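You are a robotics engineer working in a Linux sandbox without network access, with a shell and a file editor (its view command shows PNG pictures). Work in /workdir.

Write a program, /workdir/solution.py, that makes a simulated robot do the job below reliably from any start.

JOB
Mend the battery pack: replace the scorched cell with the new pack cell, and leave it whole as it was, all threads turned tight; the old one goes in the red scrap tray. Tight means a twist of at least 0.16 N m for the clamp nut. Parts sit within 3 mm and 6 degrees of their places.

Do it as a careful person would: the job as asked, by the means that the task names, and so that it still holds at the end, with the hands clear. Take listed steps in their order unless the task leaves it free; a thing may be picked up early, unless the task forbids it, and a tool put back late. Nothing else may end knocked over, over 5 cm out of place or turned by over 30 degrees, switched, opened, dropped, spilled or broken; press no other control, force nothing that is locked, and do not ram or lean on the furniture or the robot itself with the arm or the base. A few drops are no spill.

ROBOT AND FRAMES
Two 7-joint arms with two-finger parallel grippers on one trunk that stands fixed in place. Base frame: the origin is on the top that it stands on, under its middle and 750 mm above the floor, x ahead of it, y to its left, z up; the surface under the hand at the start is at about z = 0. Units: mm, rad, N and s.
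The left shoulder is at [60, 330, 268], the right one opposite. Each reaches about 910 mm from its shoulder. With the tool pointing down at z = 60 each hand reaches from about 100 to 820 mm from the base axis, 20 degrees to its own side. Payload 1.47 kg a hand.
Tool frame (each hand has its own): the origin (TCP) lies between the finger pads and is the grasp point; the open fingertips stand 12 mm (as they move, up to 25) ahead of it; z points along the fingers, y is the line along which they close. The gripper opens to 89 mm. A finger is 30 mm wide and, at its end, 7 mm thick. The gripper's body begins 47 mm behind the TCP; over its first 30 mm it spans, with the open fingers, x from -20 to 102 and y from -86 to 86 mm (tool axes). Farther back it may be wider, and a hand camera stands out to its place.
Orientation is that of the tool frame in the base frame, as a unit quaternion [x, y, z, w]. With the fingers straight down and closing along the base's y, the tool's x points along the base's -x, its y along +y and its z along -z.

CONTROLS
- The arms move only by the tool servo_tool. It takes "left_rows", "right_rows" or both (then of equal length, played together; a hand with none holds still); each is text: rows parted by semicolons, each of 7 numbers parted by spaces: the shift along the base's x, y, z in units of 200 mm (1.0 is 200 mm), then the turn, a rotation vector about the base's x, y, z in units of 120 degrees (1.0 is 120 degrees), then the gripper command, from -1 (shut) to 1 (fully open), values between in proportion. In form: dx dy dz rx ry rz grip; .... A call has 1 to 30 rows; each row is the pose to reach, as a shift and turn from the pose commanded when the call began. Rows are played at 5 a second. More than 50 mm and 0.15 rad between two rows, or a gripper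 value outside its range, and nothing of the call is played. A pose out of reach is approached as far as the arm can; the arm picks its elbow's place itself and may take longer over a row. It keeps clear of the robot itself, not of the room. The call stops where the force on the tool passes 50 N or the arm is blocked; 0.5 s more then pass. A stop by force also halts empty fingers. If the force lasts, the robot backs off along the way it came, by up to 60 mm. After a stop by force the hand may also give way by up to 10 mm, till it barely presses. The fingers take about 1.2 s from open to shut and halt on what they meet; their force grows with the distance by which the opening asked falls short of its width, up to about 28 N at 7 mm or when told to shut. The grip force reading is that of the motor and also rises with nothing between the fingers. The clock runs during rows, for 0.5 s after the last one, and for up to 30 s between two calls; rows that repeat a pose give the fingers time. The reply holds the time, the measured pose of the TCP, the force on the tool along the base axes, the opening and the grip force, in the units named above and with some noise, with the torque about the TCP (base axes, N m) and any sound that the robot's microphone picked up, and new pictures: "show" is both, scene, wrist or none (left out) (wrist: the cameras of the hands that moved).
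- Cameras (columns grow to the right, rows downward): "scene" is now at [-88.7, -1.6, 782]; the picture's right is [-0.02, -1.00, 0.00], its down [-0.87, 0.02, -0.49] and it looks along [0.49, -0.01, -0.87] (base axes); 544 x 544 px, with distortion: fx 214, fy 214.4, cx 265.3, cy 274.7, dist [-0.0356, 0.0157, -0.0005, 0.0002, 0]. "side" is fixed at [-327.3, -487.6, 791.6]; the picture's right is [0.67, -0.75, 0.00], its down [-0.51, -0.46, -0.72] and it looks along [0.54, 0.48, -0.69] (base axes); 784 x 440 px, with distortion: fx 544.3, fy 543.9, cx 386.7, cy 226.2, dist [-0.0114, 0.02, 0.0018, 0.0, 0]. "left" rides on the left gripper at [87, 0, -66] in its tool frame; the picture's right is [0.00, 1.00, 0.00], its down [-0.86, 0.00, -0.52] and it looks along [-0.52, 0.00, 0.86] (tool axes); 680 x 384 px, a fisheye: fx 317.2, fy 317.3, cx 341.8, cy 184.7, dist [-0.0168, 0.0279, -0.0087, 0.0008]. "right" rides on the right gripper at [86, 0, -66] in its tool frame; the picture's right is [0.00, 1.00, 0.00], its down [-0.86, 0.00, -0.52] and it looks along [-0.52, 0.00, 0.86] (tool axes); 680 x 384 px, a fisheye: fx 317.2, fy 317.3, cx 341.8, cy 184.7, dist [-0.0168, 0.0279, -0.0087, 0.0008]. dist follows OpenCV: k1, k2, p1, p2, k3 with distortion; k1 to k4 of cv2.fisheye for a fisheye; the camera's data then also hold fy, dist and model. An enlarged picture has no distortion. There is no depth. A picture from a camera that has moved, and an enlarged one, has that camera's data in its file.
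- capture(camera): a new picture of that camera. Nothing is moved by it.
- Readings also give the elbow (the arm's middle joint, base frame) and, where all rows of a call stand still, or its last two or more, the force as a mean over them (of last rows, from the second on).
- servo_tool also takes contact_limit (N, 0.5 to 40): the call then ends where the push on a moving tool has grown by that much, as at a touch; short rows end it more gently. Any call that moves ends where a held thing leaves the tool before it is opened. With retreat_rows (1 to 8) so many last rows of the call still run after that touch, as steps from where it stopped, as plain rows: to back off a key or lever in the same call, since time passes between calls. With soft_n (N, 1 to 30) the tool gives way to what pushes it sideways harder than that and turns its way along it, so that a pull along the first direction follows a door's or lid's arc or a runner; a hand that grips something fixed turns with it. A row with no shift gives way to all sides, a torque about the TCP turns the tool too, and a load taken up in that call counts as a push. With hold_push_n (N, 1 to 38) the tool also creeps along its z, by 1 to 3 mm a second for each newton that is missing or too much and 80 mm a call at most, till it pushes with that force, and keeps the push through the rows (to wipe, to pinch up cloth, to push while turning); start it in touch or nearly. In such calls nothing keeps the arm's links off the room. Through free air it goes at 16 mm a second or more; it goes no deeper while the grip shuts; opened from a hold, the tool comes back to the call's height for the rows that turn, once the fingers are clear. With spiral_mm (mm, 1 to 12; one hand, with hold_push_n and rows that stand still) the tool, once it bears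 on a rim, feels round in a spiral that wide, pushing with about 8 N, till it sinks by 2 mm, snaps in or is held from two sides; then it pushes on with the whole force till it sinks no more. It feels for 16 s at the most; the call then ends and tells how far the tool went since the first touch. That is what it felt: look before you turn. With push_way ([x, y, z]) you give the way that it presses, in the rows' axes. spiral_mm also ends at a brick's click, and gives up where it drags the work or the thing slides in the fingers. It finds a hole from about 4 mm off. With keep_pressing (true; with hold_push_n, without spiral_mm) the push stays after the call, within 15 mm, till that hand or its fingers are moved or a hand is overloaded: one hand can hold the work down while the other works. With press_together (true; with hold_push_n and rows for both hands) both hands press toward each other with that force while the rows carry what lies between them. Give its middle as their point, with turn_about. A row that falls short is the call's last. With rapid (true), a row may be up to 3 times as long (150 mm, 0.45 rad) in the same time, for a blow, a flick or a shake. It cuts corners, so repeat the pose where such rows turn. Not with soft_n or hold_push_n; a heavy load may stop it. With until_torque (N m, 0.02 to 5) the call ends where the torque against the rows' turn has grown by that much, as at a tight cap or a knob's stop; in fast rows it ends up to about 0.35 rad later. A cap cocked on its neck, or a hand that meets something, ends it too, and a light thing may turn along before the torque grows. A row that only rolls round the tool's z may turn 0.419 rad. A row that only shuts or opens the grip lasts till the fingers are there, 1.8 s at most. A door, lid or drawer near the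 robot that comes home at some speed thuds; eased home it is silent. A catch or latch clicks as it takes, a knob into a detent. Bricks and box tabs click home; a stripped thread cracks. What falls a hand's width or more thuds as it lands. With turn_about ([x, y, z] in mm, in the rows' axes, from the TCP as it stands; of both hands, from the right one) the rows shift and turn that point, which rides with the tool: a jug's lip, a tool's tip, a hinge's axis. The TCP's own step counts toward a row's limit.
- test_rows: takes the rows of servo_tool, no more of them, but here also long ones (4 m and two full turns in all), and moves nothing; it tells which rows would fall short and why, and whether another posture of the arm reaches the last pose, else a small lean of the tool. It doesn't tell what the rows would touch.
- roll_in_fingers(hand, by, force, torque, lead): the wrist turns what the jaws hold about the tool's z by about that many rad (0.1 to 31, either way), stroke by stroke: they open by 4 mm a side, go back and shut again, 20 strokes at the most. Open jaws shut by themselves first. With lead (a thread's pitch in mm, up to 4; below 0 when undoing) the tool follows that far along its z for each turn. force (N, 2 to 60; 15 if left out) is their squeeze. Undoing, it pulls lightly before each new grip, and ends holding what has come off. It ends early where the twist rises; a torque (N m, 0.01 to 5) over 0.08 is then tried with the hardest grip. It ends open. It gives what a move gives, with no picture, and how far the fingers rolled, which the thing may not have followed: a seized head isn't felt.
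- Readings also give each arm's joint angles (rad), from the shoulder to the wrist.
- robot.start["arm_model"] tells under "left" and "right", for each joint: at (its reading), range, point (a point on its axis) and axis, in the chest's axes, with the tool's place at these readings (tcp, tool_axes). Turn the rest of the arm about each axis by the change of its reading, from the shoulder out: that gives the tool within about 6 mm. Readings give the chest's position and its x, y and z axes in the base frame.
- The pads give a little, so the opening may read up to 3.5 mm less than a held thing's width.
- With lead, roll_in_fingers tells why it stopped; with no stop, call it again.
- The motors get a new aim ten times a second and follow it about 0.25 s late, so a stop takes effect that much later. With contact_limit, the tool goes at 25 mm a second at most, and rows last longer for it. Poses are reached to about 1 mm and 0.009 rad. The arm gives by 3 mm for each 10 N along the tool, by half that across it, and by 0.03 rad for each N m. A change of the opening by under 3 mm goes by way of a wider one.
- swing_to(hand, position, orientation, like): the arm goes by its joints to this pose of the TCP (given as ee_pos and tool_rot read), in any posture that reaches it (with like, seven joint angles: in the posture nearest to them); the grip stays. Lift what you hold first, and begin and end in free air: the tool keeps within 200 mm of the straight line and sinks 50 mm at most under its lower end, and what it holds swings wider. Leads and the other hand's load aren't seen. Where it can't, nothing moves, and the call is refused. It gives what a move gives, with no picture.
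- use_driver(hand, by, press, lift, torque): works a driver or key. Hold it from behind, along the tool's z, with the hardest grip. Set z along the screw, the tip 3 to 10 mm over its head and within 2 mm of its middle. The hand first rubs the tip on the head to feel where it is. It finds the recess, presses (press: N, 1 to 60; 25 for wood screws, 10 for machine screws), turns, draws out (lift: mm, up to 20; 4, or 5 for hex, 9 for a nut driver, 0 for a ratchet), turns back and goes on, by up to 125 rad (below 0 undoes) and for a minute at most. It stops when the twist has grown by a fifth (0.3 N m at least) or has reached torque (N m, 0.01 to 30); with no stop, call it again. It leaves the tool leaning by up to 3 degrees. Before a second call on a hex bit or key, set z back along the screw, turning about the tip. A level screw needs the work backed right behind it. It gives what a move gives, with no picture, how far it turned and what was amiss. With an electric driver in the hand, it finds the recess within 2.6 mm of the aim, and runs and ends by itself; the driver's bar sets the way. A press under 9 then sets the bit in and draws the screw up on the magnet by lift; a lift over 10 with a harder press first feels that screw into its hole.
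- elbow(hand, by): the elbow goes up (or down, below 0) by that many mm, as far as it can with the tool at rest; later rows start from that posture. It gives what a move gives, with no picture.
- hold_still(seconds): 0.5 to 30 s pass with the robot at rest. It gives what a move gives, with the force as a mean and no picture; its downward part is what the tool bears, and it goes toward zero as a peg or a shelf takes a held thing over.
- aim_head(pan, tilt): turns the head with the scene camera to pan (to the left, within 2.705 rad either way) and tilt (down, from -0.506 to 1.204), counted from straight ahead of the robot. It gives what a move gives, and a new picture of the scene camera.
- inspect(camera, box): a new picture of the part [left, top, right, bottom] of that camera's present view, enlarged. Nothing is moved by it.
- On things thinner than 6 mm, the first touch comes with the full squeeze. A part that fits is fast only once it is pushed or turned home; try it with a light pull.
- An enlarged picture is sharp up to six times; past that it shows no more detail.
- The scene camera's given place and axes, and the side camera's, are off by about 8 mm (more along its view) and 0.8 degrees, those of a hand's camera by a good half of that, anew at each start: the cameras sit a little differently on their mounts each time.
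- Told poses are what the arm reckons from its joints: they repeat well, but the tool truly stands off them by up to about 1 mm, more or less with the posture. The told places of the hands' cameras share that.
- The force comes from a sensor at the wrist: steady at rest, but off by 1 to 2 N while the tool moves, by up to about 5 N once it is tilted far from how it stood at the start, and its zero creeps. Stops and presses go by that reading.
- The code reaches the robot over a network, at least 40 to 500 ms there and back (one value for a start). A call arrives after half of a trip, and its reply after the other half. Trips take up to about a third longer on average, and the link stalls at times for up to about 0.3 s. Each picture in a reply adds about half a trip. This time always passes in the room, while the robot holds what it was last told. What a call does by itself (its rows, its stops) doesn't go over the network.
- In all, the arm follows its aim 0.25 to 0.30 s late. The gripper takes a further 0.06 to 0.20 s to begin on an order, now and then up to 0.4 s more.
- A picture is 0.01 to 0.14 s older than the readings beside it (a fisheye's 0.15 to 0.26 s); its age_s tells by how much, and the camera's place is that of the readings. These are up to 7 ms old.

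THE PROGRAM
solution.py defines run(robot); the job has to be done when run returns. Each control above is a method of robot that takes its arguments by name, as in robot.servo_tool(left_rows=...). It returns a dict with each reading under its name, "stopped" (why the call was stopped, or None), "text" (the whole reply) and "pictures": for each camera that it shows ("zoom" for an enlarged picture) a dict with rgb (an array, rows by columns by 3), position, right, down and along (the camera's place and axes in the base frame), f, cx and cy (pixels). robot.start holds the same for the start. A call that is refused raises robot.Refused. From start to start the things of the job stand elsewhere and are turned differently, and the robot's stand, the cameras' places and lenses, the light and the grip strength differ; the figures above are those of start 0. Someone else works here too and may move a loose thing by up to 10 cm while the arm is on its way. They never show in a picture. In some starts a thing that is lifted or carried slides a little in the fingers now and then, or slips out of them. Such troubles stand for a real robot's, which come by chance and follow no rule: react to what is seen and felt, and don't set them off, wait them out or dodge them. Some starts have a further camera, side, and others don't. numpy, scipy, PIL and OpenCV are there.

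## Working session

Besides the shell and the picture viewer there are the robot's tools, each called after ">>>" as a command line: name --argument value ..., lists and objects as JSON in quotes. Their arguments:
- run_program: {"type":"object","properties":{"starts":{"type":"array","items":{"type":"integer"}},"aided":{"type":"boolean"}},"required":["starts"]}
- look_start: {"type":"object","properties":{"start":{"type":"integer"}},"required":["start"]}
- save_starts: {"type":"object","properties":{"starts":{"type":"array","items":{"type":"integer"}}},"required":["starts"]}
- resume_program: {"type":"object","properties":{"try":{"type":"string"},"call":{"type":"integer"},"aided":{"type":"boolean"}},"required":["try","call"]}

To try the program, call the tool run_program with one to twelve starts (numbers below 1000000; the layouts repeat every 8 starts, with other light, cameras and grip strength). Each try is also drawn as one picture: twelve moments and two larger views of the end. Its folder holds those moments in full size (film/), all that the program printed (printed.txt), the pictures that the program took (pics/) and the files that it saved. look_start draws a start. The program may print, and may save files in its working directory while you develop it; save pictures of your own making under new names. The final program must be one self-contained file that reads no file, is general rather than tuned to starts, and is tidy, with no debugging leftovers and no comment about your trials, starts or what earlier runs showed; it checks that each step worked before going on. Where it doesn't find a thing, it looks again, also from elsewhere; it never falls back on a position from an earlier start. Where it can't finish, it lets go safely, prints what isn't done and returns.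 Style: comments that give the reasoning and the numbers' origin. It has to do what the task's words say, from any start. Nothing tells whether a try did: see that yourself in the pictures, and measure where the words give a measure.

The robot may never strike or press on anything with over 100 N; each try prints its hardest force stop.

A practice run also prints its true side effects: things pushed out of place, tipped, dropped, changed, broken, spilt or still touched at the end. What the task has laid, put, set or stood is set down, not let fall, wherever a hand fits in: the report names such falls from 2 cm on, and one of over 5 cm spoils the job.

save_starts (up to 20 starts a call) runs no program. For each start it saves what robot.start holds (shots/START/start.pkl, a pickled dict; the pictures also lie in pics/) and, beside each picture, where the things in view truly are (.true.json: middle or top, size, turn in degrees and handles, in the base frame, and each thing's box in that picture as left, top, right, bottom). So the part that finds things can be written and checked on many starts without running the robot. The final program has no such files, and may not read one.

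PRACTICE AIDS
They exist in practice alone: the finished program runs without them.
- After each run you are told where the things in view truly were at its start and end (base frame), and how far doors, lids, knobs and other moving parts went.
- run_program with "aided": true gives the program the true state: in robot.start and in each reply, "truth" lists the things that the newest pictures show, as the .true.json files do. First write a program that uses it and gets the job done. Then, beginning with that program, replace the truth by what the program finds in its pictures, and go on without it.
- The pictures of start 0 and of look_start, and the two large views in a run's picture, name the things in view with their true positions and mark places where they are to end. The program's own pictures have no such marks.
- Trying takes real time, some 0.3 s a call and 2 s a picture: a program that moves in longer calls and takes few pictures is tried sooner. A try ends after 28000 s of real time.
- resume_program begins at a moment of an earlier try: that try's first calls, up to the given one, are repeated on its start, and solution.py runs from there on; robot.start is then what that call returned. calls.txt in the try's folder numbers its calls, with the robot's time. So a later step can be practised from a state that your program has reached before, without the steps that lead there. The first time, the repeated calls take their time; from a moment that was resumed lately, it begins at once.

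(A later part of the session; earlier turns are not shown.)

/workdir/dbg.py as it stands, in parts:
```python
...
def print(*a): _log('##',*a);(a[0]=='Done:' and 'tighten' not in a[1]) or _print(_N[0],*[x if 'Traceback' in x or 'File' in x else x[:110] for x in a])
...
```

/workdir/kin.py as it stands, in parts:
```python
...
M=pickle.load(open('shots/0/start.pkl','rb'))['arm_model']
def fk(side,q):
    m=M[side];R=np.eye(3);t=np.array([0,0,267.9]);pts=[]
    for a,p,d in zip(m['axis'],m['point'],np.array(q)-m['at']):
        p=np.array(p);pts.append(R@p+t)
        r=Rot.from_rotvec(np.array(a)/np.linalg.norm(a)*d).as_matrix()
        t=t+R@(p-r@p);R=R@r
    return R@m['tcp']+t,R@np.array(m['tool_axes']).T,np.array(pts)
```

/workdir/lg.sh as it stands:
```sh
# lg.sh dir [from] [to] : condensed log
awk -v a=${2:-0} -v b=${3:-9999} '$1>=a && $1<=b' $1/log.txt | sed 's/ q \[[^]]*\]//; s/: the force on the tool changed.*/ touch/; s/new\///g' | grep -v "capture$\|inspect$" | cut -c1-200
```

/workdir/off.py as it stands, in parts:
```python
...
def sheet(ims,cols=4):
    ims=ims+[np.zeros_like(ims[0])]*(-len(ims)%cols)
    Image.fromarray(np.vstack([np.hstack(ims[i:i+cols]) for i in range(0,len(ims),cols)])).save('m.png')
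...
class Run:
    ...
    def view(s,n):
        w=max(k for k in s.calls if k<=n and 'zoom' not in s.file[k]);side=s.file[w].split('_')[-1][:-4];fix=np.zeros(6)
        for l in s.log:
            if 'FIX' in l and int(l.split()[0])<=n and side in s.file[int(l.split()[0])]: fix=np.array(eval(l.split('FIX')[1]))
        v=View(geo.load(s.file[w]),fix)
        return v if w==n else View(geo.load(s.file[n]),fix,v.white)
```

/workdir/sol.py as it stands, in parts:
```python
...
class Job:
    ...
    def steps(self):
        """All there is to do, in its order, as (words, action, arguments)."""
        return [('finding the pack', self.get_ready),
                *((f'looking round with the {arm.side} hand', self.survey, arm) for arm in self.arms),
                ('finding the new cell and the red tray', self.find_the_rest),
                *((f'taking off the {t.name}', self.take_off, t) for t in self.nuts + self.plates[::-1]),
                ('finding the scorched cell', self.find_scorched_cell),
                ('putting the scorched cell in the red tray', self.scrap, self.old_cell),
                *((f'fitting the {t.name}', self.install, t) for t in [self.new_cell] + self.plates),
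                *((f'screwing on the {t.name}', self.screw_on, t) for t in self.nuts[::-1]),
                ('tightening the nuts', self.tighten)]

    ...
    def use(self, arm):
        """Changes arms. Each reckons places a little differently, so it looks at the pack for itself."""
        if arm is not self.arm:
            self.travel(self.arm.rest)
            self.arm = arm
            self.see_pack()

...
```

```bash
cd /workdir && grep -B3 "## the.*did not get" runs/023_start31/log.txt | head -4; grep -B5 "## the.*did not get" runs/023_start33/log.txt; bash lg.sh runs/023_start34 330 510 | grep -v "touch/\|reach_down/[st]" | sed 's/screw_on/so/; s/tighten/t/' | cut -c1-125
```

```text
210 t492 install/pick_up/take/reach_down/travel l [172.9 321.6 108.6] f [-1. -0.2 0.4] tq -0.06 w 32.4 q [ 0.6 -0.7 -0.4 3. -0.3 1.4 0. ]  
211 t494 install/pick_up/take/reach_down/settle l [173. 321.5 108.6] f [-1. -0.2 0.4] tq -0.06 w 32.4 q [ 0.7 -0.7 -0.4 3. -0.3 1.4 0. ]  
212 t495 install/pick_up/take/reach_down/feel l [172.9 321.5 105.6] f [-1.2 -0.2 0.4] tq -0.06 w 32.4 q [ 0.6 -0.7 -0.4 3. -0.3 1.4 0. ]  
212 t495 ## the left arm did not get where it was sent
313 t724 install/pick_up/take/reach_down/feel r [ 361.8 -331. 26.2] f [0.1 0.8 0.2] tq 0.01 w 54.1 q [ 1.8 0.6 -1.6 2.8 1. 0.7 -2.3]  
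314 t726 install/pick_up/take/grasp/set_opening r [ 361.9 -331.1 26.4] f [-0.2 0.8 0.3] tq -0.01 w 40.0 q [ 1.8 0.6 -1.6 2.8 1. 0.7 -2.3]  
315 t728 install/pick_up/take r [ 362. -330.8 61.7] f [-0.4 0.5 -0.9] tq 0.0 w 40.0 q [ 1.9 0.7 -1.8 2.8 1. 0.8 -2.2]  
315 t728 ROUTE [ 362. -331. 195. 90. 0.] [ 156. -204. 195. 93. 0.] [130. 43. 195. 97. 0.]
316 t733 install/insert/bring_over/travel r [130.3 35.8 195.1] f [-0.7 0.7 -0.8] tq 0.0 w 40.0 q [ 2.9 1.4 -2. 2.3 1.1 1.8 -1.2]  
316 t733 ## the right arm did not get where it was sent
330 t777 so/start_thread/thread_holds r [128.6 -40.4 136.8] f [-0.7 -0.8 -0.8] tq -0.04 w 26.0  
331 t778 so/start_thread/let_go_of/set_opening r [128.6 -40.3 136.8] f [-0.6 0.4 -1.1] tq -0.02 w 33.6  
332 t780 so/start_thread/let_go_of r [128.3 -40.6 161.3] f [-0.4 1.1 -0.9] tq -0.03 w 33.6  
338 t794 so/touch r [129.5 -41.8 165.1] f [ 0. 0.7 -1.1] tq -0.02 w 0.0  
338 t794 TOUCH right nut 125.1
342 t802 so/reach_down/feel r [128.7 -41.4 136.6] f [-0.4 1.2 -0.8] tq -0.02 w 34.0  
343 t805 so/stroke r [128.3 -41. 136.5] f [-0.3 4.8 -0.7] tq -0.03 w 25.3  
344 t810 so/stroke r [128.5 -41.1 136. ] f [-0.5 1.3 -0.8] tq 0.01 w 24.9  
345 t816 so/stroke r [128.9 -41.5 135.3] f [-0.1 1.5 -0.7] tq 0.01 w 25.6  
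346 t821 so/stroke r [128.6 -41.5 135.2] f [-0.4 2.2 -0.9] tq -0.04 w 25.6  
347 t827 so/stroke r [128.4 -41.6 134.4] f [-0.7 2.9 -1. ] tq -0.04 w 26.0  
348 t832 so/stroke r [128.2 -41.6 133.8] f [-0.6 -0.3 0.4] tq -0.05 w 25.6  
349 t837 so/stroke r [128.2 -41.6 133.4] f [ 0.2 2.3 -0.9] tq -0.05 w 25.6  
350 t839 so/let_go_of/set_opening r [128. -41.6 133.3] f [-0.5 1.3 -0.9] tq -0.02 w 34.4  
351 t840 so/let_go_of r [128.1 -41.9 158.5] f [-0.6 1.3 -0.8] tq -0.03 w 34.4  
356 t853 so/touch r [129. -41.4 165.5] f [-0.1 1.4 -1.2] tq -0.02 w 0.0  
356 t853 TOUCH right nut 121.9
356 t853 ROUTE [129. -41. 165. 81. 0.] [133. -9. 181. 81. 0.] [138. 22. 197. 81. 0.]
357 t855 so/see_pack/locate/lookouts/travel r [137.9 21.8 197. ] f [-0.3 1.3 -1. ] tq -0.02 w 56.4  
358 t855 SIGHT lid [137.5 22.3 107. 81.2 0. ] 0.64 0.64 0.62 0.63 ERR [-0.5 0.3 0. ] -0.8 tilt 0
358 t855 ## Done: screwing on the right nut
358 t855 ROUTE [138. 22. 197. 81. 0.] [174. -88. 155. 81. 0.] [ 271. -437. 155. 81. 0.]
359 t860 so/pick_up/locate/lookouts/travel r [ 270.8 -437.5 105.3] f [-0.7 1.1 -0.9] tq -0.03 w 46.4  
361 t860 SIGHT left nut [ 270.8 -437.5 15. 0. 0. ] 0.96 0.92 0.96 0.88 ERR [-0.2 -0.5 0. ] 0.0 tilt 0
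362 t863 so/pick_up/travel r [ 271. -437.7 61.2] f [-0.2 1.1 -1.2] tq -0.02 w 40.5  
364 t863 SIGHT left nut [ 270.9 -437.8 15. 0. 0. ] 0.96 0.96 0.92 0.83 ERR [-0.1 -0.8 0. ] 0.0 tilt 0
367 t869 so/pick_up/take/reach_down/feel r [ 271.6 -437.9 26.4] f [-0.4 1.5 -0.5] tq -0.02 w 40.5  
368 t870 so/pick_up/take/grasp/set_opening r [ 271.5 -437.9 26.5] f [-0.4 1.7 -0.6] tq -0.02 w 26.0  
369 t872 so/pick_up/take r [ 271.2 -437.6 61.4] f [-0.3 1.3 -0.9] tq -0.03 w 26.0  
369 t872 ROUTE [ 271. -438. 154. 75. 0.] [ 209. -176. 154. 101. 0.] [148. 86. 160. 126. 0.]
370 t877 so/start_thread/bring_over/travel r [147.6 86. 160.1] f [-0.6 2.1 -1.2] tq -0.02 w 26.0  
372 t877 HOLD left nut [-0.3 0.4 11.2] [0. 0.] 0.67 0.96 0.17 0.17 0.17 ERR [ 1.1 -1. -0.1] 0.0 tilt 0
372 t877 PRIOR left nut ERR [ 0.1 -1.4 -0.4] 0.0 tilt 0
373 t880 so/start_thread/bring_over/settle r [147.1 85.2 150.6] f [-0.4 1.4 -1. ] tq -0.02 w 26.0  
374 t882 so/start_thread/feel r [147.4 85.1 142.2] f [ 0. 0.4 -1. ] tq -0.03 w 26.0 stopped in row 11 (right hand) touch
375 t885 so/start_thread r [147.4 85.5 141.5] f [-0.8 0.7 -0.8] tq -0.02 w 26.0  
376 t891 so/start_thread/stroke r [147.5 84.6 140.7] f [ 1.4 -3.8 1.3] tq -0.01 w 25.3  
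377 t897 so/start_thread/stroke r [147.2 85.8 140.6] f [-0.7 -0.1 1.8] tq 0.0 w 25.6  
378 t899 so/start_thread/thread_holds r [147.2 85.8 140.6] f [-0.4 2.1 -3.3] tq -0.05 w 25.6  
379 t900 so/start_thread/thread_holds r [147.2 85.8 140.6] f [-0.7 0.5 -0.9] tq -0.05 w 25.6  
380 t901 so/start_thread/let_go_of/set_opening r [147.3 85.9 139.6] f [-0.6 0.9 -0.8] tq -0.02 w 33.6  
381 t903 so/start_thread/let_go_of r [147.2 86.1 165.2] f [-0.6 0.8 -1.1] tq -0.04 w 33.6  
387 t914 so/touch r [147.9 85.8 165.4] f [-0.7 1. -0.4] tq -0.03 w 0.0  
387 t914 TOUCH left nut 125.9
390 t921 so/reach_down/feel r [147.7 85.3 138.3] f [-0.4 1. -0.9] tq -0.02 w 34.0  
391 t924 so/stroke r [147.3 85.9 137.9] f [-3. 1.1 0.4] tq -0.01 w 25.6  
392 t930 so/stroke r [147.4 85.7 136.9] f [-0.4 1.4 -1.3] tq -0.04 w 26.0  
393 t937 so/stroke r [147.4 85.7 136.8] f [-0.6 1. -0.7] tq -0.04 w 25.6  
394 t943 so/stroke r [147.3 85.6 135.7] f [-0.8 0.9 -1.1] tq 0.0 w 25.6  
395 t949 so/stroke r [147.5 85.3 135.6] f [-0.5 1. -1.2] tq -0.06 w 24.9  
396 t955 so/stroke r [147.2 85.7 134.7] f [-0.6 2.5 -0.9] tq -0.02 w 25.3  
397 t960 so/stroke r [147.2 85.7 134.6] f [-0.6 1.2 -0.7] tq -0.01 w 25.6  
398 t966 so/stroke r [147.4 85.7 133.4] f [-1.1 0.9 -1.3] tq -0.05 w 26.0  
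399 t968 so/let_go_of/set_opening r [147.4 85.7 133.4] f [-1.1 1. -1. ] tq -0.03 w 33.6  
400 t969 so/let_go_of r [148. 84.9 159.2] f [-0.9 1. -1. ] tq -0.04 w 33.6  
405 t982 so/touch r [147.7 85.6 165.3] f [-0.5 1.2 -1. ] tq -0.04 w 0.0  
405 t982 TOUCH left nut 121.8
405 t982 ROUTE [147. 86. 165. 81. 0.] [142. 54. 181. 81. 0.] [138. 22. 197. 81. 0.]
406 t984 so/see_pack/locate/lookouts/travel r [137.4 22.5 196.6] f [-0.9 1. -1. ] tq -0.03 w 55.3  
407 t984 SIGHT lid [138.5 23.1 107. 81.9 0. ] 0.64 0.64 0.66 0.64 ERR [-0.5 0.1 0. ] -0.1 tilt 0
407 t984 ## Done: screwing on the left nut
408 t987 t/see_pack/locate/lookouts/travel r [138.6 23.5 196.8] f [-0.6 1. -1. ] tq -0.04 w 55.3  
409 t987 SIGHT lid [138.4 22.9 107. 81.7 0. ] 0.63 0.63 0.66 0.64 ERR [-0.6 -0.1 0. ] -0.3 tilt 0
409 t987 ROUTE [139. 23. 197. 82. 0.] [143. 55. 178. 104. 0.] [148. 86. 158. 126. 0.]
412 t994 t/reach_down/feel r [148. 85.8 133.5] f [-0.8 1.4 -0.9] tq -0.03 w 34.4  
413 t996 t/draw_tight/stroke r [147.4 85.4 133.4] f [-3.3 -2.4 0.4] tq -0.02 w 26.0  
414 t997 t/draw_tight r [147.4 85.5 133.4] f [-4. -2.6 0.8] tq -0.04 w 26.0  
415 t998 t/draw_tight r [147.4 85.6 133.4] f [-3.6 0.5 -0.8] tq 0.0 w 26.0  
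416 t1000 t/draw_tight r [147.4 85.6 133.3] f [-3.8 0.7 -0.4] tq -0.01 w 26.0  
417 t1001 t/draw_tight r [147.4 85.6 133.3] f [-3.4 0.8 -0.5] tq -0.01 w 26.0  
418 t1002 t/draw_tight r [147.4 85.7 133.2] f [-3.4 0.8 -0.2] tq -0.01 w 26.0  
419 t1004 t/draw_tight r [147.4 85.8 133.2] f [-3.9 1. -0.3] tq -0.01 w 26.0  
420 t1005 t/draw_tight r [147.4 85.8 133.1] f [-3.5 0.9 -0.1] tq -0.01 w 26.0  
421 t1006 t/draw_tight r [147.5 85.9 133.1] f [-3.5 1.1 -0.5] tq -0.02 w 26.0  
422 t1008 t/draw_tight r [147.6 86.2 133. ] f [-3.4 1.2 0. ] tq -0.01 w 26.0  
423 t1009 t/draw_tight r [147.6 86.2 133. ] f [-1.4 1.3 -0.5] tq -0.03 w 26.0  
424 t1010 t/draw_tight r [147.6 86.3 132.9] f [-0.8 1.2 -0.7] tq -0.04 w 26.0  
425 t1015 t/draw_tight/stroke r [147.8 85.9 132.9] f [-0.7 1.7 -0.8] tq 0.0 w 25.3  
426 t1016 t/draw_tight r [147.8 85.9 132.8] f [-1.1 1.3 -0.3] tq -0.01 w 25.3  
427 t1018 t/draw_tight r [147.7 85.9 132.7] f [-0.5 2.2 -0.5] tq -0.05 w 25.3  
428 t1019 t/draw_tight r [147.7 85.9 132.7] f [-0.7 1.1 -0.4] tq -0.03 w 25.3  
429 t1021 t/draw_tight r [147.6 85.9 132.6] f [-0.5 2. -0.4] tq -0.01 w 25.3  
430 t1023 t/draw_tight r [148. 86. 132.6] f [-0.8 0.4 -3.7] tq -0.05 w 25.3  
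431 t1024 t/draw_tight r [148.4 85.9 133.2] f [-0.7 0.7 -3.4] tq -0.04 w 25.3  
432 t1026 t/draw_tight r [148.3 86.4 133.1] f [-0.6 0. -4.2] tq -0.04 w 25.3  
433 t1027 t/draw_tight r [148.4 86.2 133.4] f [-0.6 1.4 -1.3] tq 0.02 w 25.3  
434 t1028 t/draw_tight r [147.6 86.2 133.6] f [ 0.2 1.8 -2.8] tq 0.06 w 25.3  
435 t1030 t/draw_tight r [148.5 85.7 133.6] f [ 0.7 1.1 -2.8] tq 0.13 w 25.3  
436 t1031 t/draw_tight r [148.1 85.8 133.7] f [ 1.3 1.1 -2.5] tq 0.18 w 25.3  
437 t1032 t/draw_tight r [148.7 85.6 133.6] f [ 1.4 0.8 -2.3] tq 0.22 w 25.3  
438 t1037 t/draw_tight/stroke r [148.4 86.4 134.5] f [-0.4 1. 0.6] tq 0.07 w 25.3  
439 t1038 t/draw_tight r [148.2 86.5 134. ] f [-0.6 1.1 2.4] tq 0.21 w 25.3  
440 t1039 t/draw_tight r [148. 86.5 134. ] f [-1. 0.6 2.8] tq 0.27 w 25.3  
441 t1040 t/draw_tight r [147.9 86.7 133.7] f [-0.2 2.9 0.9] tq 0.29 w 25.6  
442 t1041 t/let_go_of/set_opening r [147.9 86.4 133.6] f [-0.4 1.9 -0.6] tq -0.04 w 33.6  
443 t1043 t/let_go_of r [147.7 86. 158.2] f [-0.5 1.3 -0.6] tq -0.03 w 33.6  
443 t1043 ROUTE [148. 86. 159. 95. 0.] [143. 55. 178. 88. 0.] [138. 23. 197. 82. 0.]
444 t1045 t/see_pack/locate/lookouts/travel r [137.8 22.3 195.4] f [-0.7 1. -0.5] tq -0.03 w 56.0  
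445 t1045 SIGHT lid [138.2 24.4 107. 81. 0. ] 0.70 0.70 0.67 0.69 ERR [ 0.2 0.4 -1. ] -0.0 tilt 0
445 t1045 ROUTE [138. 23. 197. 82. 0.] [133. -8. 178. 104. 0.] [128. -39. 158. 126. 0.]
449 t1053 t/reach_down/feel r [127.9 -38.9 133.3] f [-0.3 1.7 -0.8] tq -0.02 w 34.0  
450 t1055 t/draw_tight/stroke r [128.1 -38.9 133.5] f [ 0.2 2.9 -0.5] tq 0.0 w 24.9  
451 t1057 t/draw_tight r [128.4 -38.8 133.4] f [ 0. 3. -0.5] tq 0.03 w 24.9  
452 t1058 t/draw_tight r [128.1 -38.8 133.4] f [-0.9 1.6 -0.9] tq 0.03 w 24.9  
453 t1060 t/draw_tight r [128. -38.9 133.3] f [ 1.8 1.2 -0.4] tq 0.03 w 24.9  
454 t1061 t/draw_tight r [128.3 -39. 133.3] f [0.5 0.6 0.2] tq -0.01 w 24.9  
455 t1062 t/draw_tight r [128. -39.3 133.3] f [ 1.9 0.7 -0.5] tq 0.05 w 25.3  
456 t1064 t/draw_tight r [128.3 -39.4 133.1] f [-0.8 -2.3 1. ] tq 0.05 w 25.3  
457 t1065 t/draw_tight r [128.3 -39.8 133. ] f [-0.2 -1.6 0.7] tq 0.05 w 25.3  
458 t1066 t/draw_tight r [128.5 -40.2 133.1] f [ 0. -2.9 1.3] tq 0.09 w 25.3  
459 t1068 t/draw_tight r [128.1 -40.3 133. ] f [-1.3 -4.8 3.3] tq 0.08 w 25.3  
460 t1069 t/draw_tight r [127.2 -40.2 132.8] f [-3.3 -1.6 0.7] tq 0.02 w 25.3  
461 t1070 t/draw_tight r [126.9 -40.3 132.7] f [-3.5 -5. 2.7] tq 0.08 w 25.3  
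462 t1075 t/draw_tight/stroke r [126.9 -39.7 133.1] f [-3.8 -1.7 1.3] tq 0.06 w 25.6  
463 t1076 t/draw_tight r [126.8 -39.7 133. ] f [-3.9 -0.9 1.1] tq 0.08 w 25.6  
464 t1078 t/draw_tight r [126.7 -39.7 133. ] f [-2.7 -0.7 0.7] tq 0.07 w 25.6  
465 t1079 t/draw_tight r [126.8 -39.5 133. ] f [-3.5 -0.4 1. ] tq 0.08 w 25.6  
466 t1080 t/draw_tight r [127.2 -39.1 133. ] f [-3.1 1.2 0.2] tq 0.12 w 25.3  
467 t1082 t/draw_tight r [127.7 -39.3 133. ] f [-3.9 0.7 0.4] tq 0.14 w 25.3  
468 t1083 t/draw_tight r [127.8 -39.3 133. ] f [-4.1 1.6 -0.6] tq 0.16 w 25.3  
469 t1084 t/draw_tight r [127.6 -39.3 132.9] f [-3.5 1. -0.2] tq 0.14 w 25.3  
470 t1085 t/draw_tight r [127.8 -39.4 132.9] f [-4.5 0.7 0.3] tq 0.11 w 25.3  
471 t1086 t/draw_tight r [127.8 -39.4 132.9] f [-2. -2.8 1.3] tq 0.11 w 25.3  
472 t1086 t/draw_tight r [127.7 -39.5 132.8] f [-0.8 -2.6 1.3] tq 0.16 w 24.9  
473 t1087 t/draw_tight r [127.8 -39.6 132.8] f [-0.9 -2.3 1.1] tq 0.18 w 24.9  
474 t1088 t/draw_tight r [127.8 -39.7 132.8] f [-1.2 -1.3 0. ] tq 0.18 w 25.3  
475 t1089 t/draw_tight r [127.6 -39.7 132.8] f [-1.6 -2.8 0.5] tq 0.2 w 25.3  
476 t1090 t/draw_tight r [127.6 -39.8 132.7] f [-3.8 -2.4 0.7] tq 0.17 w 25.3  
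477 t1091 t/draw_tight r [127.5 -39.7 132.6] f [-4.1 -2.4 0.1] tq 0.13 w 25.3  
478 t1092 t/draw_tight r [127.2 -39.5 132.5] f [-3.1 -2.8 0.9] tq 0.35 w 25.6  
479 t1093 t/draw_tight r [126.8 -39.5 132.8] f [-3.3 -1.2 -0.9] tq 0.22 w 25.6  
480 t1094 t/let_go_of/set_opening r [127.7 -38.9 132.8] f [-1.6 0.3 -1.2] tq -0.02 w 33.6  
481 t1096 t/let_go_of r [128. -38.9 158.5] f [-0.5 1.4 -0.9] tq -0.03 w 33.6  
481 t1096 ROUTE [128. -39. 157. -43. 0.] [133. -7. 177. 19. 0.] [138. 24. 197. 81. 0.]
482 t1101 t/see_pack/locate/lookouts/travel r [138. 24.5 197.8] f [-0.7 1.4 -0.9] tq -0.03 w 55.7  
483 t1101 SIGHT lid [136.6 25.8 107. 78.4 0. ] 0.69 0.69 0.69 0.64 ERR [-0.4 -0.2 0. ] -0.6 tilt 0
483 t1101 ROUTE [138. 24. 197. 81. 0.] [144. 56. 178. 103. 0.] [149. 89. 158. 126. 0.]
487 t1110 t/reach_down/feel r [149.4 88.6 133. ] f [-0.9 1.4 -0.7] tq -0.03 w 33.6  
488 t1111 t/draw_tight/stroke r [148.9 88.3 133.1] f [-0.8 1.4 -1. ] tq 0.19 w 25.6  
489 t1113 t/draw_tight r [149. 88.6 133. ] f [-0.9 1.2 -0.7] tq 0.17 w 25.6  
490 t1114 t/draw_tight r [149.1 88.8 133. ] f [-0.7 0.9 0.2] tq 0.22 w 25.3  
491 t1115 t/draw_tight r [149.2 89. 133. ] f [ 0.5 1.9 -0.4] tq 0.31 w 25.6  
492 t1116 t/let_go_of/set_opening r [149.2 88.2 132.9] f [-0.8 1.5 -0.6] tq -0.03 w 34.4  
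493 t1117 t/let_go_of r [149.1 88.3 158.3] f [-0.7 1.2 -0.7] tq -0.03 w 34.4  
499 t1129 t/touch r [149.3 87.9 165. ] f [-0.6 1.4 -0.7] tq -0.03 w 0.0  
499 t1129 TOUCH left nut 120.9
499 t1129 ROUTE [149. 89. 165. 78. 0.] [137. 26. 165. 78. 0.] [124. -37. 165. 78. 0.]
504 t1138 t/touch r [124. -37.6 164.8] f [-0.8 1.3 -1. ] tq -0.03 w 0.0  
504 t1138 TOUCH right nut 121.0
504 t1138 ROUTE [124. -37. 165. 78. 0.] [130. -6. 181. 78. 0.] [137. 26. 197. 78. 0.]
505 t1141 t/see_pack/locate/lookouts/travel r [136.8 25.4 197.1] f [-0.7 1.3 -0.8] tq -0.03 w 55.7  
506 t1141 SIGHT lid [136.7 25.5 107. 78.4 0. ] 0.66 0.66 0.64 0.61 ERR [-0.3 -0.5 0. ] -0.6 tilt 0
506 t1141 ## Done: ting the nuts
507 t1142 finish/back_off/set_opening r [136.7 25.3 197. ] f [-0.8 1.2 -0.7] tq -0.03 w 59.7  
508 t1145 finish/back_off r [136.1 25. 257.2] f [-0.7 1.1 -0.7] tq -0.03 w 59.7  
508 t1145 ROUTE [137. 26. 257. 78. 0.] [ 233. -152. 328. 39. 0.] [ 330. -330. 400. 0. 0.]
509 t1149 finish/travel r [ 329.7 -331.2 399.9] f [-0.5 0.8 -0.6] tq -0.03 w 59.7  
```

```bash
cd /workdir && cat kin.py | head -40; grep -h "^209 " runs/023_start31/log.txt | cut -c1-200; grep -h "^20[5-8] " runs/023_start31/log.txt | cut -c1-200; python3 - <<'E'
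import re,numpy as np,matplotlib
matplotlib.use('Agg');import matplotlib.pyplot as P
f,A=P.subplots(4,1,figsize=(16,11))
for a,s in zip(A,(33,34,35,36)):
    R=[(int(l.split()[0]),*map(float,re.search(r' q \[(.*?)\]',l)[1].split())) for l in open(f'runs/023_start{s}/log.txt') if ' r [' in l and ' q [' in l];R=np.array(R)
    for k in (1,2,3,4,5,7): a.plot(R[:,0],R[:,k],label=f'j{k}')
    a.grid()
a.legend();P.tight_layout();P.savefig('m.png',dpi=80)
E
```

```text
import pickle, numpy as np
from scipy.spatial.transform import Rotation as Rot
M=pickle.load(open('shots/0/start.pkl','rb'))['arm_model']
def fk(side,q):
    m=M[side];R=np.eye(3);t=np.array([0,0,267.9]);pts=[]
    for a,p,d in zip(m['axis'],m['point'],np.array(q)-m['at']):
        p=np.array(p);pts.append(R@p+t)
        r=Rot.from_rotvec(np.array(a)/np.linalg.norm(a)*d).as_matrix()
        t=t+R@(p-r@p);R=R@r
    return R@m['tcp']+t,R@np.array(m['tool_axes']).T,np.array(pts)
209 t490 install/pick_up/new/sight/zoom inspect
209 t490 SIGHT new cell [167.5 324.6 69. 0. 0. ] 0.58 0.56 0.56 0.50 ERR [-2.5 0.6 0. ] 0.0 tilt 0
205 t487 install/pick_up/locate/look capture
206 t487 install/pick_up/locate/new/sight/zoom inspect
206 t487 SIGHT new cell [169. 323.5 69. 0. 0. ] 0.75 0.75 0.67 0.71 ERR [-1. -0.5 0. ] 0.0 tilt 0
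207 t490 install/pick_up/travel l [173.9 320.6 117.8] f [-0.9 0. 0.4] tq -0.03 w 32.4 q [ 0.7 -0.7 -0.4 2.9 -0.3 1.4 0. ]  
208 t490 install/pick_up/look captureTraceback (most recent call last):
  File "<stdin>", line 1, in <module>
ModuleNotFoundError: No module named 'matplotlib'
```

```bash
cd /workdir && python3 - <<'E'
import re,numpy as np
np.set_printoptions(precision=1,suppress=True,linewidth=200)
from kin import *
print(np.array(M['left']['range']).T)
t,R,p=fk('left',[0.6,-0.7,-0.4,3.0,-0.3,1.4,0]);print(t,R[:,2],p,np.linalg.norm(p[5]-p[1]))
for s in (33,36):
    last=None
    for l in open(f'runs/023_start{s}/log.txt'):
        if ' r [' in l and ' q [' in l:
            q=np.array([*map(float,re.search(r' q \[(.*?)\]',l)[1].split())])
            if last is None or abs(q[2]-last[2])>0.35: print(s,l.split()[0],l.split()[2][-25:],re.search(r' r (\[.*?\])',l)[1],q);last=q
from off import *
ims=[]
for d,n in (('32',None),('37',None)):
    r=Run('runs/023_start'+d)
    print([l for l in r.log if 'SIGHT' in l][-3:])
    for n in r.calls[-3:]:
        v=r.view(n);im=(np.clip(v.rgb/1.3,0,1)**0.7*255).astype(np.uint8)
        h,w=im.shape[:2]
        if w>h: im=im[:,(w-h)//2:(w+h)//2]
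        ims.append(cv2.resize(im,(500,500),interpolation=cv2.INTER_CUBIC))
sheet(ims,3)
E
```

```text
[[-3.1 -2.  -3.1 -0.1 -3.1 -1.7 -3.1]
 [ 3.1  2.1  3.1  3.2  3.1  3.1  3.1]]
[156.4 329.   97.6] [-0.5  0.2 -0.8] [[ 60.  330.  267.9]
 [ 60.  330.  267.9]
 [-95.7 436.6 492.1]
 [-53.8 432.6 523.2]
 [220.9 303.7 346.4]
 [220.9 303.7 346.4]
 [229.4 294.4 223.8]] 180.98435665467034
33 3 get_ready/unwind [384.9 -68.3 400.4] [ 0.6 -0.2  0.   1.7  0.   1.6 -2.5]
33 24 rvey/new/calibrate/travel [130.5 45.5 309.6] [ 0.6 -0.4  0.6  2.1  0.2  1.4 -0.5]
33 29 rvey/new/calibrate/travel [127. 87.4 195.1] [ 0.3 -0.2  1.   2.3  0.2  1.   0.9]
33 38 survey/travel [ 330.7 -330.1 399.9] [ 0.4 -1.  -0.2  2.4 -0.3  1.4  0.3]
33 42 ck/locate/lookouts/travel [130.3 44.6 196.5] [ 1.2 -0.3  0.2  2.4  0.1  1.  -0.4]
33 54 take_off/unscrew/stroke [121.9 108.2 134.3] [ 0.9  0.   0.6  2.3 -0.   0.8 -0.8]
33 69 _off/park/set_down/travel [ 269.1 -437.9 62.6] [-0.  -0.6 -0.6  3.  -0.5  0.7 -1.7]
33 79 ck/locate/lookouts/travel [129.5 45.5 196.6] [ 0.6 -0.3  0.7  2.4  0.3  1.  -0.5]
33 87 unscrew/reach_down/travel [138.9 -19.8 157.9] [ 0.1 -0.9  1.1  2.6  0.8  1.2  1.9]
33 91 take_off/unscrew/stroke [138.6 -19.5 133.7] [ 0.7 -0.4  0.6  2.7  0.3  0.9 -1.1]
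33 107 _off/park/set_down/travel [ 293.6 -366.8 62.6] [ 0.1 -0.5 -0.3  3.  -0.2  0.6 -1.6]
33 117 ck/locate/lookouts/travel [130. 45.4 196.8] [ 0.6 -0.4  0.8  2.4  0.3  1.  -0.5]
33 125 _off/park/set_down/travel [ 367.1 -330.5 60.6] [ 0.3 -0.2 -0.3  2.8 -0.1  0.5 -1.5]
33 133 ck/locate/lookouts/travel [130.1 44.6 186.9] [ 0.6 -0.3  0.8  2.4  0.3  1.  -0.5]
33 141 _off/park/set_down/travel [ 437.9 -534. 61.2] [-0.7  0.2  0.2  2.4 -0.1  0.6  1.1]
33 150 ck/locate/lookouts/travel [129.9 44.3 179.1] [-0.1 -1.   1.2  2.4  0.9  1.4  2.1]
33 158 _off/park/set_down/travel [ 509.8 -534.5 94.9] [-0.9  0.3  0.5  2.1 -0.2  0.8  1.3]
33 167 ck/locate/lookouts/travel [130.8 44.7 171.2] [-0.1 -1.1  1.2  2.4  1.   1.4  2. ]
33 174 _off/park/set_down/travel [ 485.5 -653.8 60.7] [-0.6  0.4 -0.1  2.   0.1  0.7 -0.7]
33 182 ck/locate/lookouts/travel [129.5 45.3 154.1] [ 0.4 -0.4  1.   2.5  0.4  0.9 -0.6]
33 192 ap/locate/lookouts/travel [ 191. -343.8 262.6] [ 0.  -1.3 -0.1  2.8 -0.1  1.7 -0.6]
33 247 ck/locate/lookouts/travel [130.3 45. 153.7] [ 0.3 -0.4  1.1  2.5  0.4  0.9 -0.6]
33 249 up/locate/lookouts/travel [ 485.8 -654.3 95.7] [-0.6  0.4 -0.1  1.9  0.1  0.8 -0.7]
33 258 /insert/bring_over/travel [130.1 43.9 159.9] [ 0.2 -0.5  1.1  2.4  0.6  1.  -0.7]
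33 266 up/locate/lookouts/travel [ 510.2 -534.1 97.5] [-0.3  0.3 -0.2  2.1  0.1  0.8 -2. ]
33 268 install/pick_up/travel [ 509.8 -534.7 61. ] [ 0.1  0.4 -0.6  2.1  0.3  0.7  0.9]
33 275 /insert/bring_over/travel [129.5 44.2 161.1] [ 1.4 -0.2 -0.   2.5 -0.   0.9 -0.3]
33 284 up/locate/lookouts/travel [ 437.4 -534.5 98.2] [ 1.2 -0.7 -1.6  2.3 -0.9  1.  -1.4]
33 286 install/pick_up/travel [ 437.6 -535.6 61.6] [ 1.7 -0.3 -2.2  2.4 -0.4  0.6  1.3]
33 300 install/insert/feel_round [129.9 43.3 115.2] [ 2.9  1.4 -1.8  2.4  1.3  1.6 -1.2]
33 345 up/locate/lookouts/travel [ 293.5 -366.8 104.7] [ 2.2  0.9 -2.3  2.9  0.8  1.  -2.4]
33 380 screw_on/reach_down/feel [137.5 -19.6 137. ] [ 3.1  1.3 -1.9  2.6  1.1  1.6 -1.8]
33 398 up/locate/lookouts/travel [ 269.4 -437.8 104.5] [ 2.1  0.8 -2.5  3.   0.6  0.9 -2.6]
33 401 screw_on/pick_up/travel [ 269.3 -437.5 63.5] [ 2.   0.7 -2.1  3.   0.7  0.8 -1.9]
33 409 _thread/bring_over/travel [122. 107.4 162.4] [ 2.8  0.8 -1.6  2.1  0.7  1.3 -1.3]
33 417 ew_on/start_thread/stroke [121.7 108.3 138.5] [ 2.6  0.1 -1.2  2.3  0.1  0.8  2.6]
33 464 tighten/draw_tight [122.7 107.4 132.6] [ 2.9  0.6 -1.6  2.2  0.7  1.   1.7]
33 466 tighten/draw_tight/stroke [122.9 107.9 134. ] [ 2.6  0.1 -1.2  2.3  0.1  0.8 -0.9]
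33 477 tighten/draw_tight [123.2 108.7 133.5] [ 2.9  0.6 -1.6  2.2  0.7  1.   1.6]
33 481 tighten/draw_tight/stroke [122.9 108.5 133.5] [ 2.5  0.1 -1.1  2.3  0.1  0.8 -0.9]
33 497 tighten/draw_tight [151.3 -17.3 133.1] [ 2.  -0.5 -0.7  2.7 -0.4  0.9  0.9]
33 523 tighten/reach_down/travel [124. 107.6 159.1] [ 2.7 -0.  -1.3  2.3 -0.   0.9 -0.8]
33 538 tighten/new/touch/travel [151.8 -17.6 165.2] [ 2.2 -0.6 -0.9  2.6 -0.6  1.1 -0. ]
36 3 get_ready/unwind [ 499.8 -111.8 399.6] [ 0.2  0.1  0.3  1.5 -0.   1.6 -2.7]
36 24 rvey/new/calibrate/travel [135.9 47.6 310.2] [ 0.6 -0.4  0.7  2.1  0.3  1.4 -0.3]
36 29 rvey/new/calibrate/travel [142.3 83.9 194.7] [ 0.2 -0.3  1.1  2.3  0.3  1.   1.1]
36 38 survey/travel [ 330.1 -330.8 399.3] [ 0.4 -1.  -0.2  2.4 -0.2  1.4  0.3]
36 42 ck/locate/lookouts/travel [135.6 47.4 196.2] [ 1.  -0.3  0.3  2.4  0.1  1.  -0.1]
36 55 take_off/unscrew/stroke [145.7 110.8 135.9] [ 0.7  0.1  0.7  2.3 -0.1  0.8 -0.8]
36 68 _off/park/set_down/travel [ 269.7 -437.4 62. ] [-0.1 -0.6 -0.5  3.  -0.5  0.6 -1.7]
36 78 ck/locate/lookouts/travel [135.5 48.3 197.2] [ 0.5 -0.4  0.9  2.4  0.3  1.  -0.3]
36 104 _off/park/set_down/travel [ 293.3 -366.7 62.6] [ 0.1 -0.5 -0.3  3.  -0.3  0.6 -1.6]
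36 114 ck/locate/lookouts/travel [135.4 47.9 197. ] [ 0.5 -0.4  0.8  2.4  0.3  1.  -0.3]
36 122 _off/park/set_down/travel [ 367.2 -330.3 60.7] [ 0.3 -0.2 -0.3  2.8 -0.1  0.5 -1.5]
36 130 ck/locate/lookouts/travel [135.5 48.3 187.3] [ 0.6 -0.3  0.8  2.4  0.3  1.  -0.2]
36 137 _off/park/set_down/travel [ 438.3 -533.7 61.5] [-0.6  0.2  0.1  2.4 -0.   0.6  1.1]
36 145 ck/locate/lookouts/travel [134.6 47.2 178.7] [ 0.6 -0.3  0.7  2.4  0.2  1.  -0.2]
36 153 _off/park/set_down/travel [ 509.8 -534.4 60.5] [-0.5  0.3  0.1  2.1 -0.   0.7  1.2]
36 161 ck/locate/lookouts/travel [135.7 48. 171. ] [ 0.7 -0.3  0.7  2.4  0.2  0.9 -0.2]
36 169 _off/park/set_down/travel [ 486.8 -654. 60.2] [-0.2  0.5 -0.5  1.9  0.3  0.8 -0.9]
36 177 ck/locate/lookouts/travel [136. 47.8 153.7] [ 0.7 -0.2  0.6  2.5  0.2  0.9 -0.2]
36 187 ap/locate/lookouts/travel [ 182.7 -311.4 263.2] [ 0.3 -1.4 -0.1  2.8 -0.1  1.7 -0.1]
36 252 ck/locate/lookouts/travel [135.4 47.8 153.7] [ 0.7 -0.2  0.7  2.5  0.2  0.9 -0.2]
36 254 up/locate/lookouts/travel [ 487.4 -654. 95.9] [-0.2  0.4 -0.5  1.9  0.3  0.8 -0.8]
36 264 /insert/bring_over/travel [135.4 46.5 158.9] [ 0.7 -0.2  0.7  2.5  0.2  0.9 -0.2]
36 272 up/locate/lookouts/travel [ 509.8 -534.3 98. ] [ 0.2  0.3 -0.7  2.1  0.3  0.8 -2.2]
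36 274 install/pick_up/travel [ 510. -534.6 61.1] [ 0.6  0.7 -1.1  2.1  0.8  0.9  0.6]
36 282 /insert/bring_over/travel [135.9 48.1 159.8] [ 2.9  1.3 -1.9  2.3  1.1  1.6 -0.9]
36 293 install/pick_up/travel [ 438.3 -535.1 61.1] [ 2.  -0.2 -2.5  2.4 -0.2  0.6  1.2]
36 311 /insert/bring_over/travel [136. 48. 160.9] [ 2.9  1.3 -1.9  2.3  1.1  1.6 -0.9]
36 339 up/locate/lookouts/travel [ 292.9 -367.4 105.2] [ 2.3  0.9 -2.3  2.9  0.7  1.  -2.1]
36 370 screw_on/reach_down/feel [125.6 -16.4 137.9] [ 3.1  1.4 -1.9  2.6  1.2  1.6 -1.8]
36 388 up/locate/lookouts/travel [ 268.7 -438.4 105.3] [ 2.1  0.8 -2.4  3.   0.6  1.  -2.4]
36 394 up/take/reach_down/travel [ 268. -438.9 54. ] [ 2.   0.7 -2.   3.   0.7  0.7 -1.9]
36 400 _thread/bring_over/travel [146.2 108.7 163.4] [ 2.8  0.8 -1.6  2.1  0.7  1.3 -1.3]
36 412 screw_on/new/touch/travel [145.7 110. 167. ] [ 2.5  0.  -1.1  2.2 -0.   0.9 -0. ]
36 421 screw_on/stroke [146.6 110.7 137.4] [ 2.8  0.6 -1.5  2.2  0.7  1.   2. ]
36 436 ck/locate/lookouts/travel [135.7 46.4 197.7] [ 2.4 -0.4 -0.9  2.4 -0.4  1.1  0.3]
36 440 tighten/reach_down/travel [146.4 109. 157.8] [ 3.  -0.2 -1.6  2.2 -0.3  0.9 -0.6]
36 446 ck/locate/lookouts/travel [139. 45.2 197.3] [ 2.5 -0.5 -1.   2.4 -0.5  1.1  0.3]
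36 448 tighten/reach_down/travel [146.2 108.9 158.1] [ 3.  -0.4 -1.6  2.2 -0.5  1.  -0.5]
36 453 ck/locate/lookouts/travel [138.3 45.2 197.4] [ 2.5 -0.5 -1.   2.4 -0.5  1.1  0.3]
36 455 tighten/reach_down/travel [145.6 108.9 158.4] [ 3.  -0.4 -1.6  2.2 -0.5  1.  -0.4]
36 460 ck/locate/lookouts/travel [138.3 45.8 197.2] [ 2.5 -0.5 -1.   2.4 -0.5  1.1  0.3]
36 462 tighten/reach_down/travel [146.1 109.3 157.6] [ 3.  -0.4 -1.6  2.2 -0.4  1.  -0.5]
36 468 ck/locate/lookouts/travel [138.7 45.7 196.9] [ 2.5 -0.5 -1.   2.4 -0.5  1.1  0.3]
36 470 tighten/reach_down/travel [145.7 109.1 157.8] [ 3.  -0.4 -1.6  2.2 -0.5  1.  -0.4]
36 475 finish/travel [ 329.9 -330.9 399.6] [ 1.5 -1.1 -0.6  2.  -0.6  2.   0.9]
['137 t338 SIGHT protection board [122.7 43.7 97. 96.1 0. ] 0.94 0.94 0.93 0.91 ERR [-0.3 -0.3 -3. ] 0.1 tilt 0', '140 t341 SIGHT protection board [121.2 63.4 97. 96.1 0. ] 0.38 0.47 0.41 0.45 0.47 ERR [-1.8 19.4 -3. ] 0.1 tilt 0', '142 t343 SIGHT protection board False 0.18 0.26 0.19 0.23 0.26 False']
['294 t701 SIGHT protection board [143.3 28.3 97. 85. 0. ] 0.56 0.56 0.58 ERR [ 0.3 1.3 -3. ] -0.0 tilt 0', '297 t705 SIGHT protection board [141.4 8.7 97. 84.9 0. ] 0.26 0.51 0.39 0.51 0.48 ERR [ -1.6 -18.3 -3. ] -0.1 tilt 0', '299 t708 SIGHT protection board False 0.16 0.25 0.15 0.18 0.16 False']
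```

View /workdir/m.png

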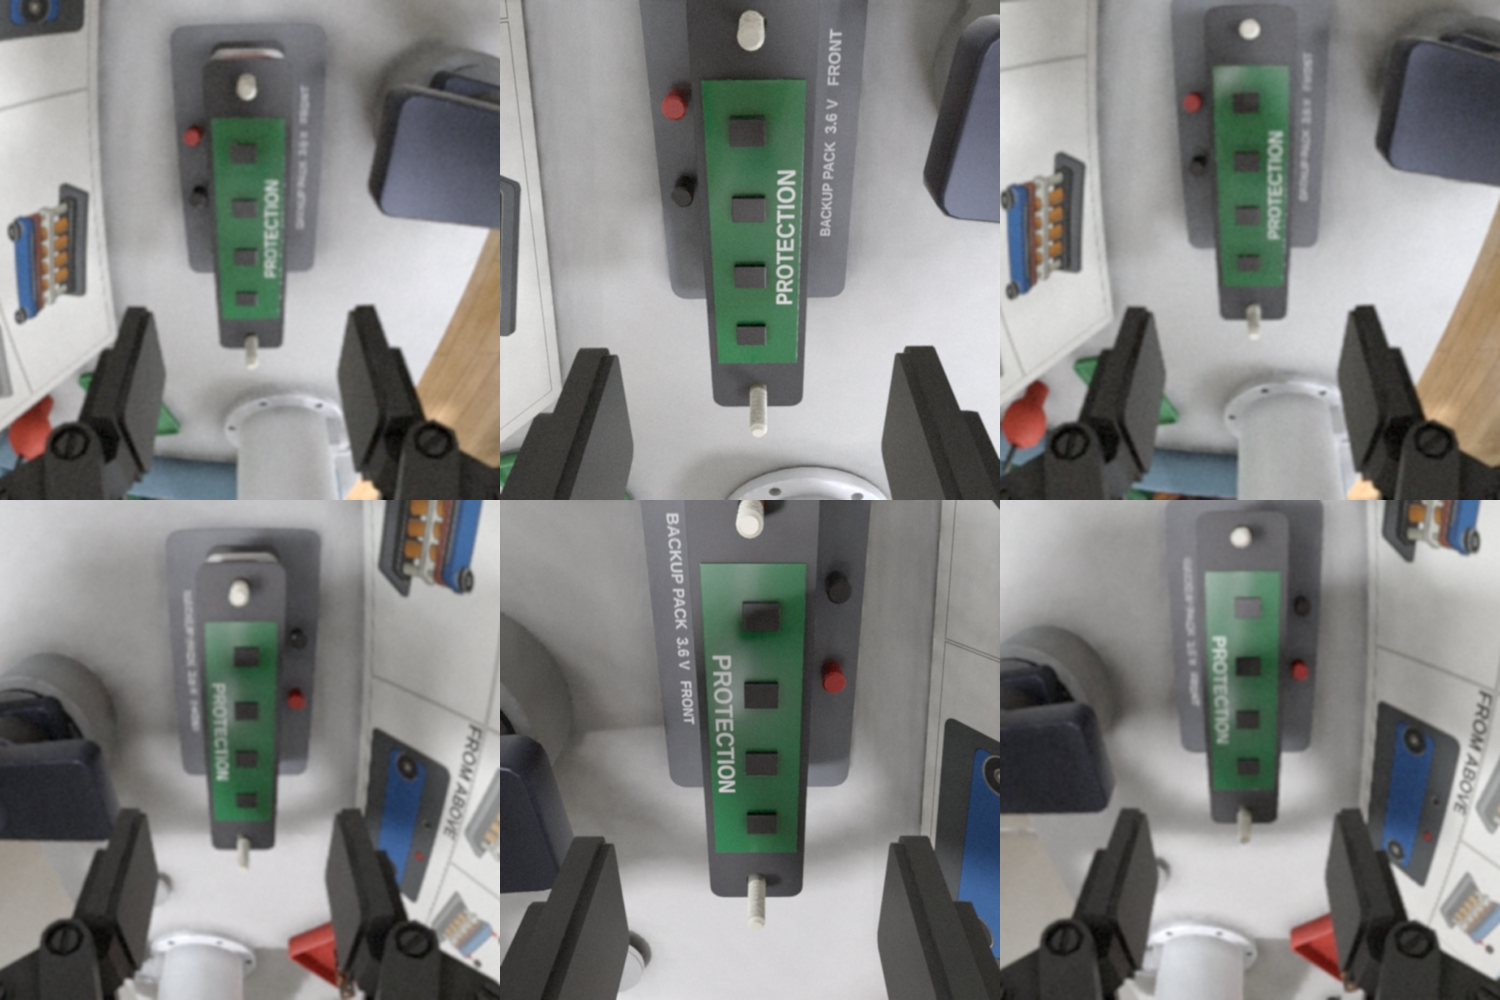

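```bash
cd /workdir && bash lg.sh runs/023_start32 128 142; bash lg.sh runs/023_start37 278 299;  bash lg.sh runs/023_start31 203 207
```

```text
128 t326 take_off/park/set_down/feel r [ 365.9 -330.2 26.3] f [0.1 0.6 0.3] tq 0.0 w 40.0 stopped in row 14 (right hand) touch
129 t328 take_off/park/set_down/release/set_opening r [ 365.9 -330.2 26.3] f [0.2 0.2 0.1] tq -0.01 w 48.1  
130 t329 take_off/park/set_down r [ 366.5 -330.5 56.8] f [ 0.2 0.2 -0.2] tq 0.0 w 48.1  
131 t330 take_off/locate/lookouts/travel r [ 366.5 -329.5 101.1] f [-0.4 0.3 0.2] tq -0.01 w 55.9  
132 t330 SIGHT lid [ 365.3 -329.4 10. -89.4 0. ] 0.94 0.94 0.94 0.92 ERR [ 0.3 -0.4 0. ] -0.4 tilt 0
132 t330 ## Done: taking off the lid
132 t330 ROUTE [ 366. -330. 153. -90. 0.] [ 244. -263. 153. -87. 0.] [123. 44. 187. -84. 0.]
133 t335 take_off/see_pack/locate/lookouts/travel r [122.8 44.4 186.9] f [-0.1 0.8 -0.1] tq -0.01 w 54.3  
134 t335 SIGHT protection board False 0.30 0.32 0.30 0.32 0.26 False
135 t338 take_off/see_pack/locate/lookouts/travel r [123.5 43.9 347.1] f [0.1 0.1 0.2] tq -0.01 w 54.3  
137 t338 SIGHT protection board [122.7 43.7 97. 96.1 0. ] 0.94 0.94 0.93 0.91 ERR [-0.3 -0.3 -3. ] 0.1 tilt 0
138 t341 take_off/see_pack/locate/travel r [122.9 42.8 187.3] f [ 0.3 0.4 -0.1] tq -0.01 w 54.3  
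140 t341 SIGHT protection board [121.2 63.4 97. 96.1 0. ] 0.38 0.47 0.41 0.45 0.47 ERR [-1.8 19.4 -3. ] 0.1 tilt 0
141 t343 take_off/see_pack/locate/travel r [121.9 63.3 187.5] f [0.1 0.2 0.1] tq -0.01 w 54.3  
142 t343 SIGHT protection board False 0.18 0.26 0.19 0.23 0.26 False
142 t343 ## Giving up: the protection board is nowhere to be seen
142 t343 ## Not done: taking off the protection board; taking off the pressure pad; taking off the bus bar; finding the scorched cell; putting the scorched cell in the red tray; fitting the new cell; 
278 t679 install/insert/bring_over/travel r [143. 28.1 159.5] f [ 0.1 0.3 -0.5] tq 0.0 w 33.9  
279 t679 HOLD protection board [-1.1 0. 18.2] [-0.2 0. ] 0.80 0.92 0.51 0.32 0.89 ERR [-1. -0.1 -2.7] 0.0 tilt 0
279 t679 PRIOR protection board ERR [-0.7 0.6 -2.7] 0.1 tilt 0
280 t681 install/insert/bring_over/settle r [142.9 28. 150.2] f [ 0.3 0.1 -0.9] tq 0.0 w 33.9  
281 t682 install/insert/bring_over/settle r [144.2 28.9 150. ] f [ 0.3 0.1 -0.8] tq 0.01 w 33.9  
282 t684 install/insert/feel r [143.8 29.7 144.6] f [ 0.3 -0.3 0.4] tq 0.01 w 33.9 stopped in row 5 (right hand) touch
283 t689 install/insert/feel_round r [143. 28.2 115.3] f [-0.2 -0.2 3.3] tq 0.01 w 33.9 stopped in row 3 (right hand): it sank and bears again, or is held from two sides; the commanded pose is now t [
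284 t691 install/insert/feel r [143. 28.2 115.3] f [-0.3 0.1 0. ] tq 0.01 w 33.9 stopped in row 3 (right hand) touch
285 t692 install/insert/release/set_opening r [143. 28.2 115.3] f [-0.1 0.1 -0.5] tq 0.01 w 42.0  
286 t694 install/insert r [143. 28. 145.3] f [ 0.2 0.2 -0.3] tq 0.0 w 42.0  
287 t695 install/see_pack/locate/lookouts/travel r [143.6 27.4 186.7] f [-0.3 0. 0.1] tq 0.0 w 53.9  
289 t695 SIGHT protection board [139.2 -15.4 97. 85. 0. ] 0.18 0.38 0.35 0.38 0.36 ERR [ -3.8 -42.4 -3. ] -0.0 tilt 0
289 t695 ROUTE [143. 28. 187. 85. 0.] [141. 6. 187. 85. 0.] [139. -15. 187. 85. 0.]
290 t698 install/see_pack/locate/travel r [139.1 -15.5 186.8] f [ 0.2 -0.1 -0.2] tq 0.0 w 53.9  
291 t698 SIGHT protection board False 0.17 0.25 0.23 0.23 0.19 False
291 t698 ROUTE [139. -15. 187. 85. 0.] [141. 6. 267. 85. 0.] [143. 28. 347. 85. 0.]
292 t701 install/see_pack/locate/lookouts/travel r [143.2 27.9 347.3] f [ 0.1 -0.2 0.1] tq 0.01 w 53.9  
294 t701 SIGHT protection board [143.3 28.3 97. 85. 0. ] 0.56 0.56 0.58 ERR [ 0.3 1.3 -3. ] -0.0 tilt 0
295 t705 install/see_pack/locate/travel r [143.5 28.2 187.1] f [ 0.3 0.4 -0.5] tq 0.01 w 53.9  
297 t705 SIGHT protection board [141.4 8.7 97. 84.9 0. ] 0.26 0.51 0.39 0.51 0.48 ERR [ -1.6 -18.3 -3. ] -0.1 tilt 0
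298 t708 install/see_pack/locate/travel r [141.1 8.3 186.8] f [ 0.1 -0. -0.3] tq 0.01 w 53.9  
299 t708 SIGHT protection board False 0.16 0.25 0.15 0.18 0.16 False
299 t708 ## Giving up: the protection board is nowhere to be seen
299 t708 ## Not done: fitting the protection board; fitting the lid; screwing on the right nut; screwing on the left nut; tightening the nuts
203 t482 SIGHT spacer [124.7 14. 64. 97.9 0. ] 0.62 0.62 0.59 0.57 ERR [-0.3 -0. 0. ] -0.1 tilt 0
203 t482 ROUTE [125. 14. 263. -82. 0.] [147. 168. 263. -52. 0.] [169. 323. 263. -22. 0.]
204 t487 install/pick_up/locate/lookouts/travel l [168.3 323.6 263.3] f [-0.9 0.5 0.2] tq 0.0 w 38.4  
206 t487 SIGHT new cell [169. 323.5 69. 0. 0. ] 0.75 0.75 0.67 0.71 ERR [-1. -0.5 0. ] 0.0 tilt 0
207 t490 install/pick_up/travel l [173.9 320.6 117.8] f [-0.9 0. 0.4] tq -0.03 w 32.4  
```

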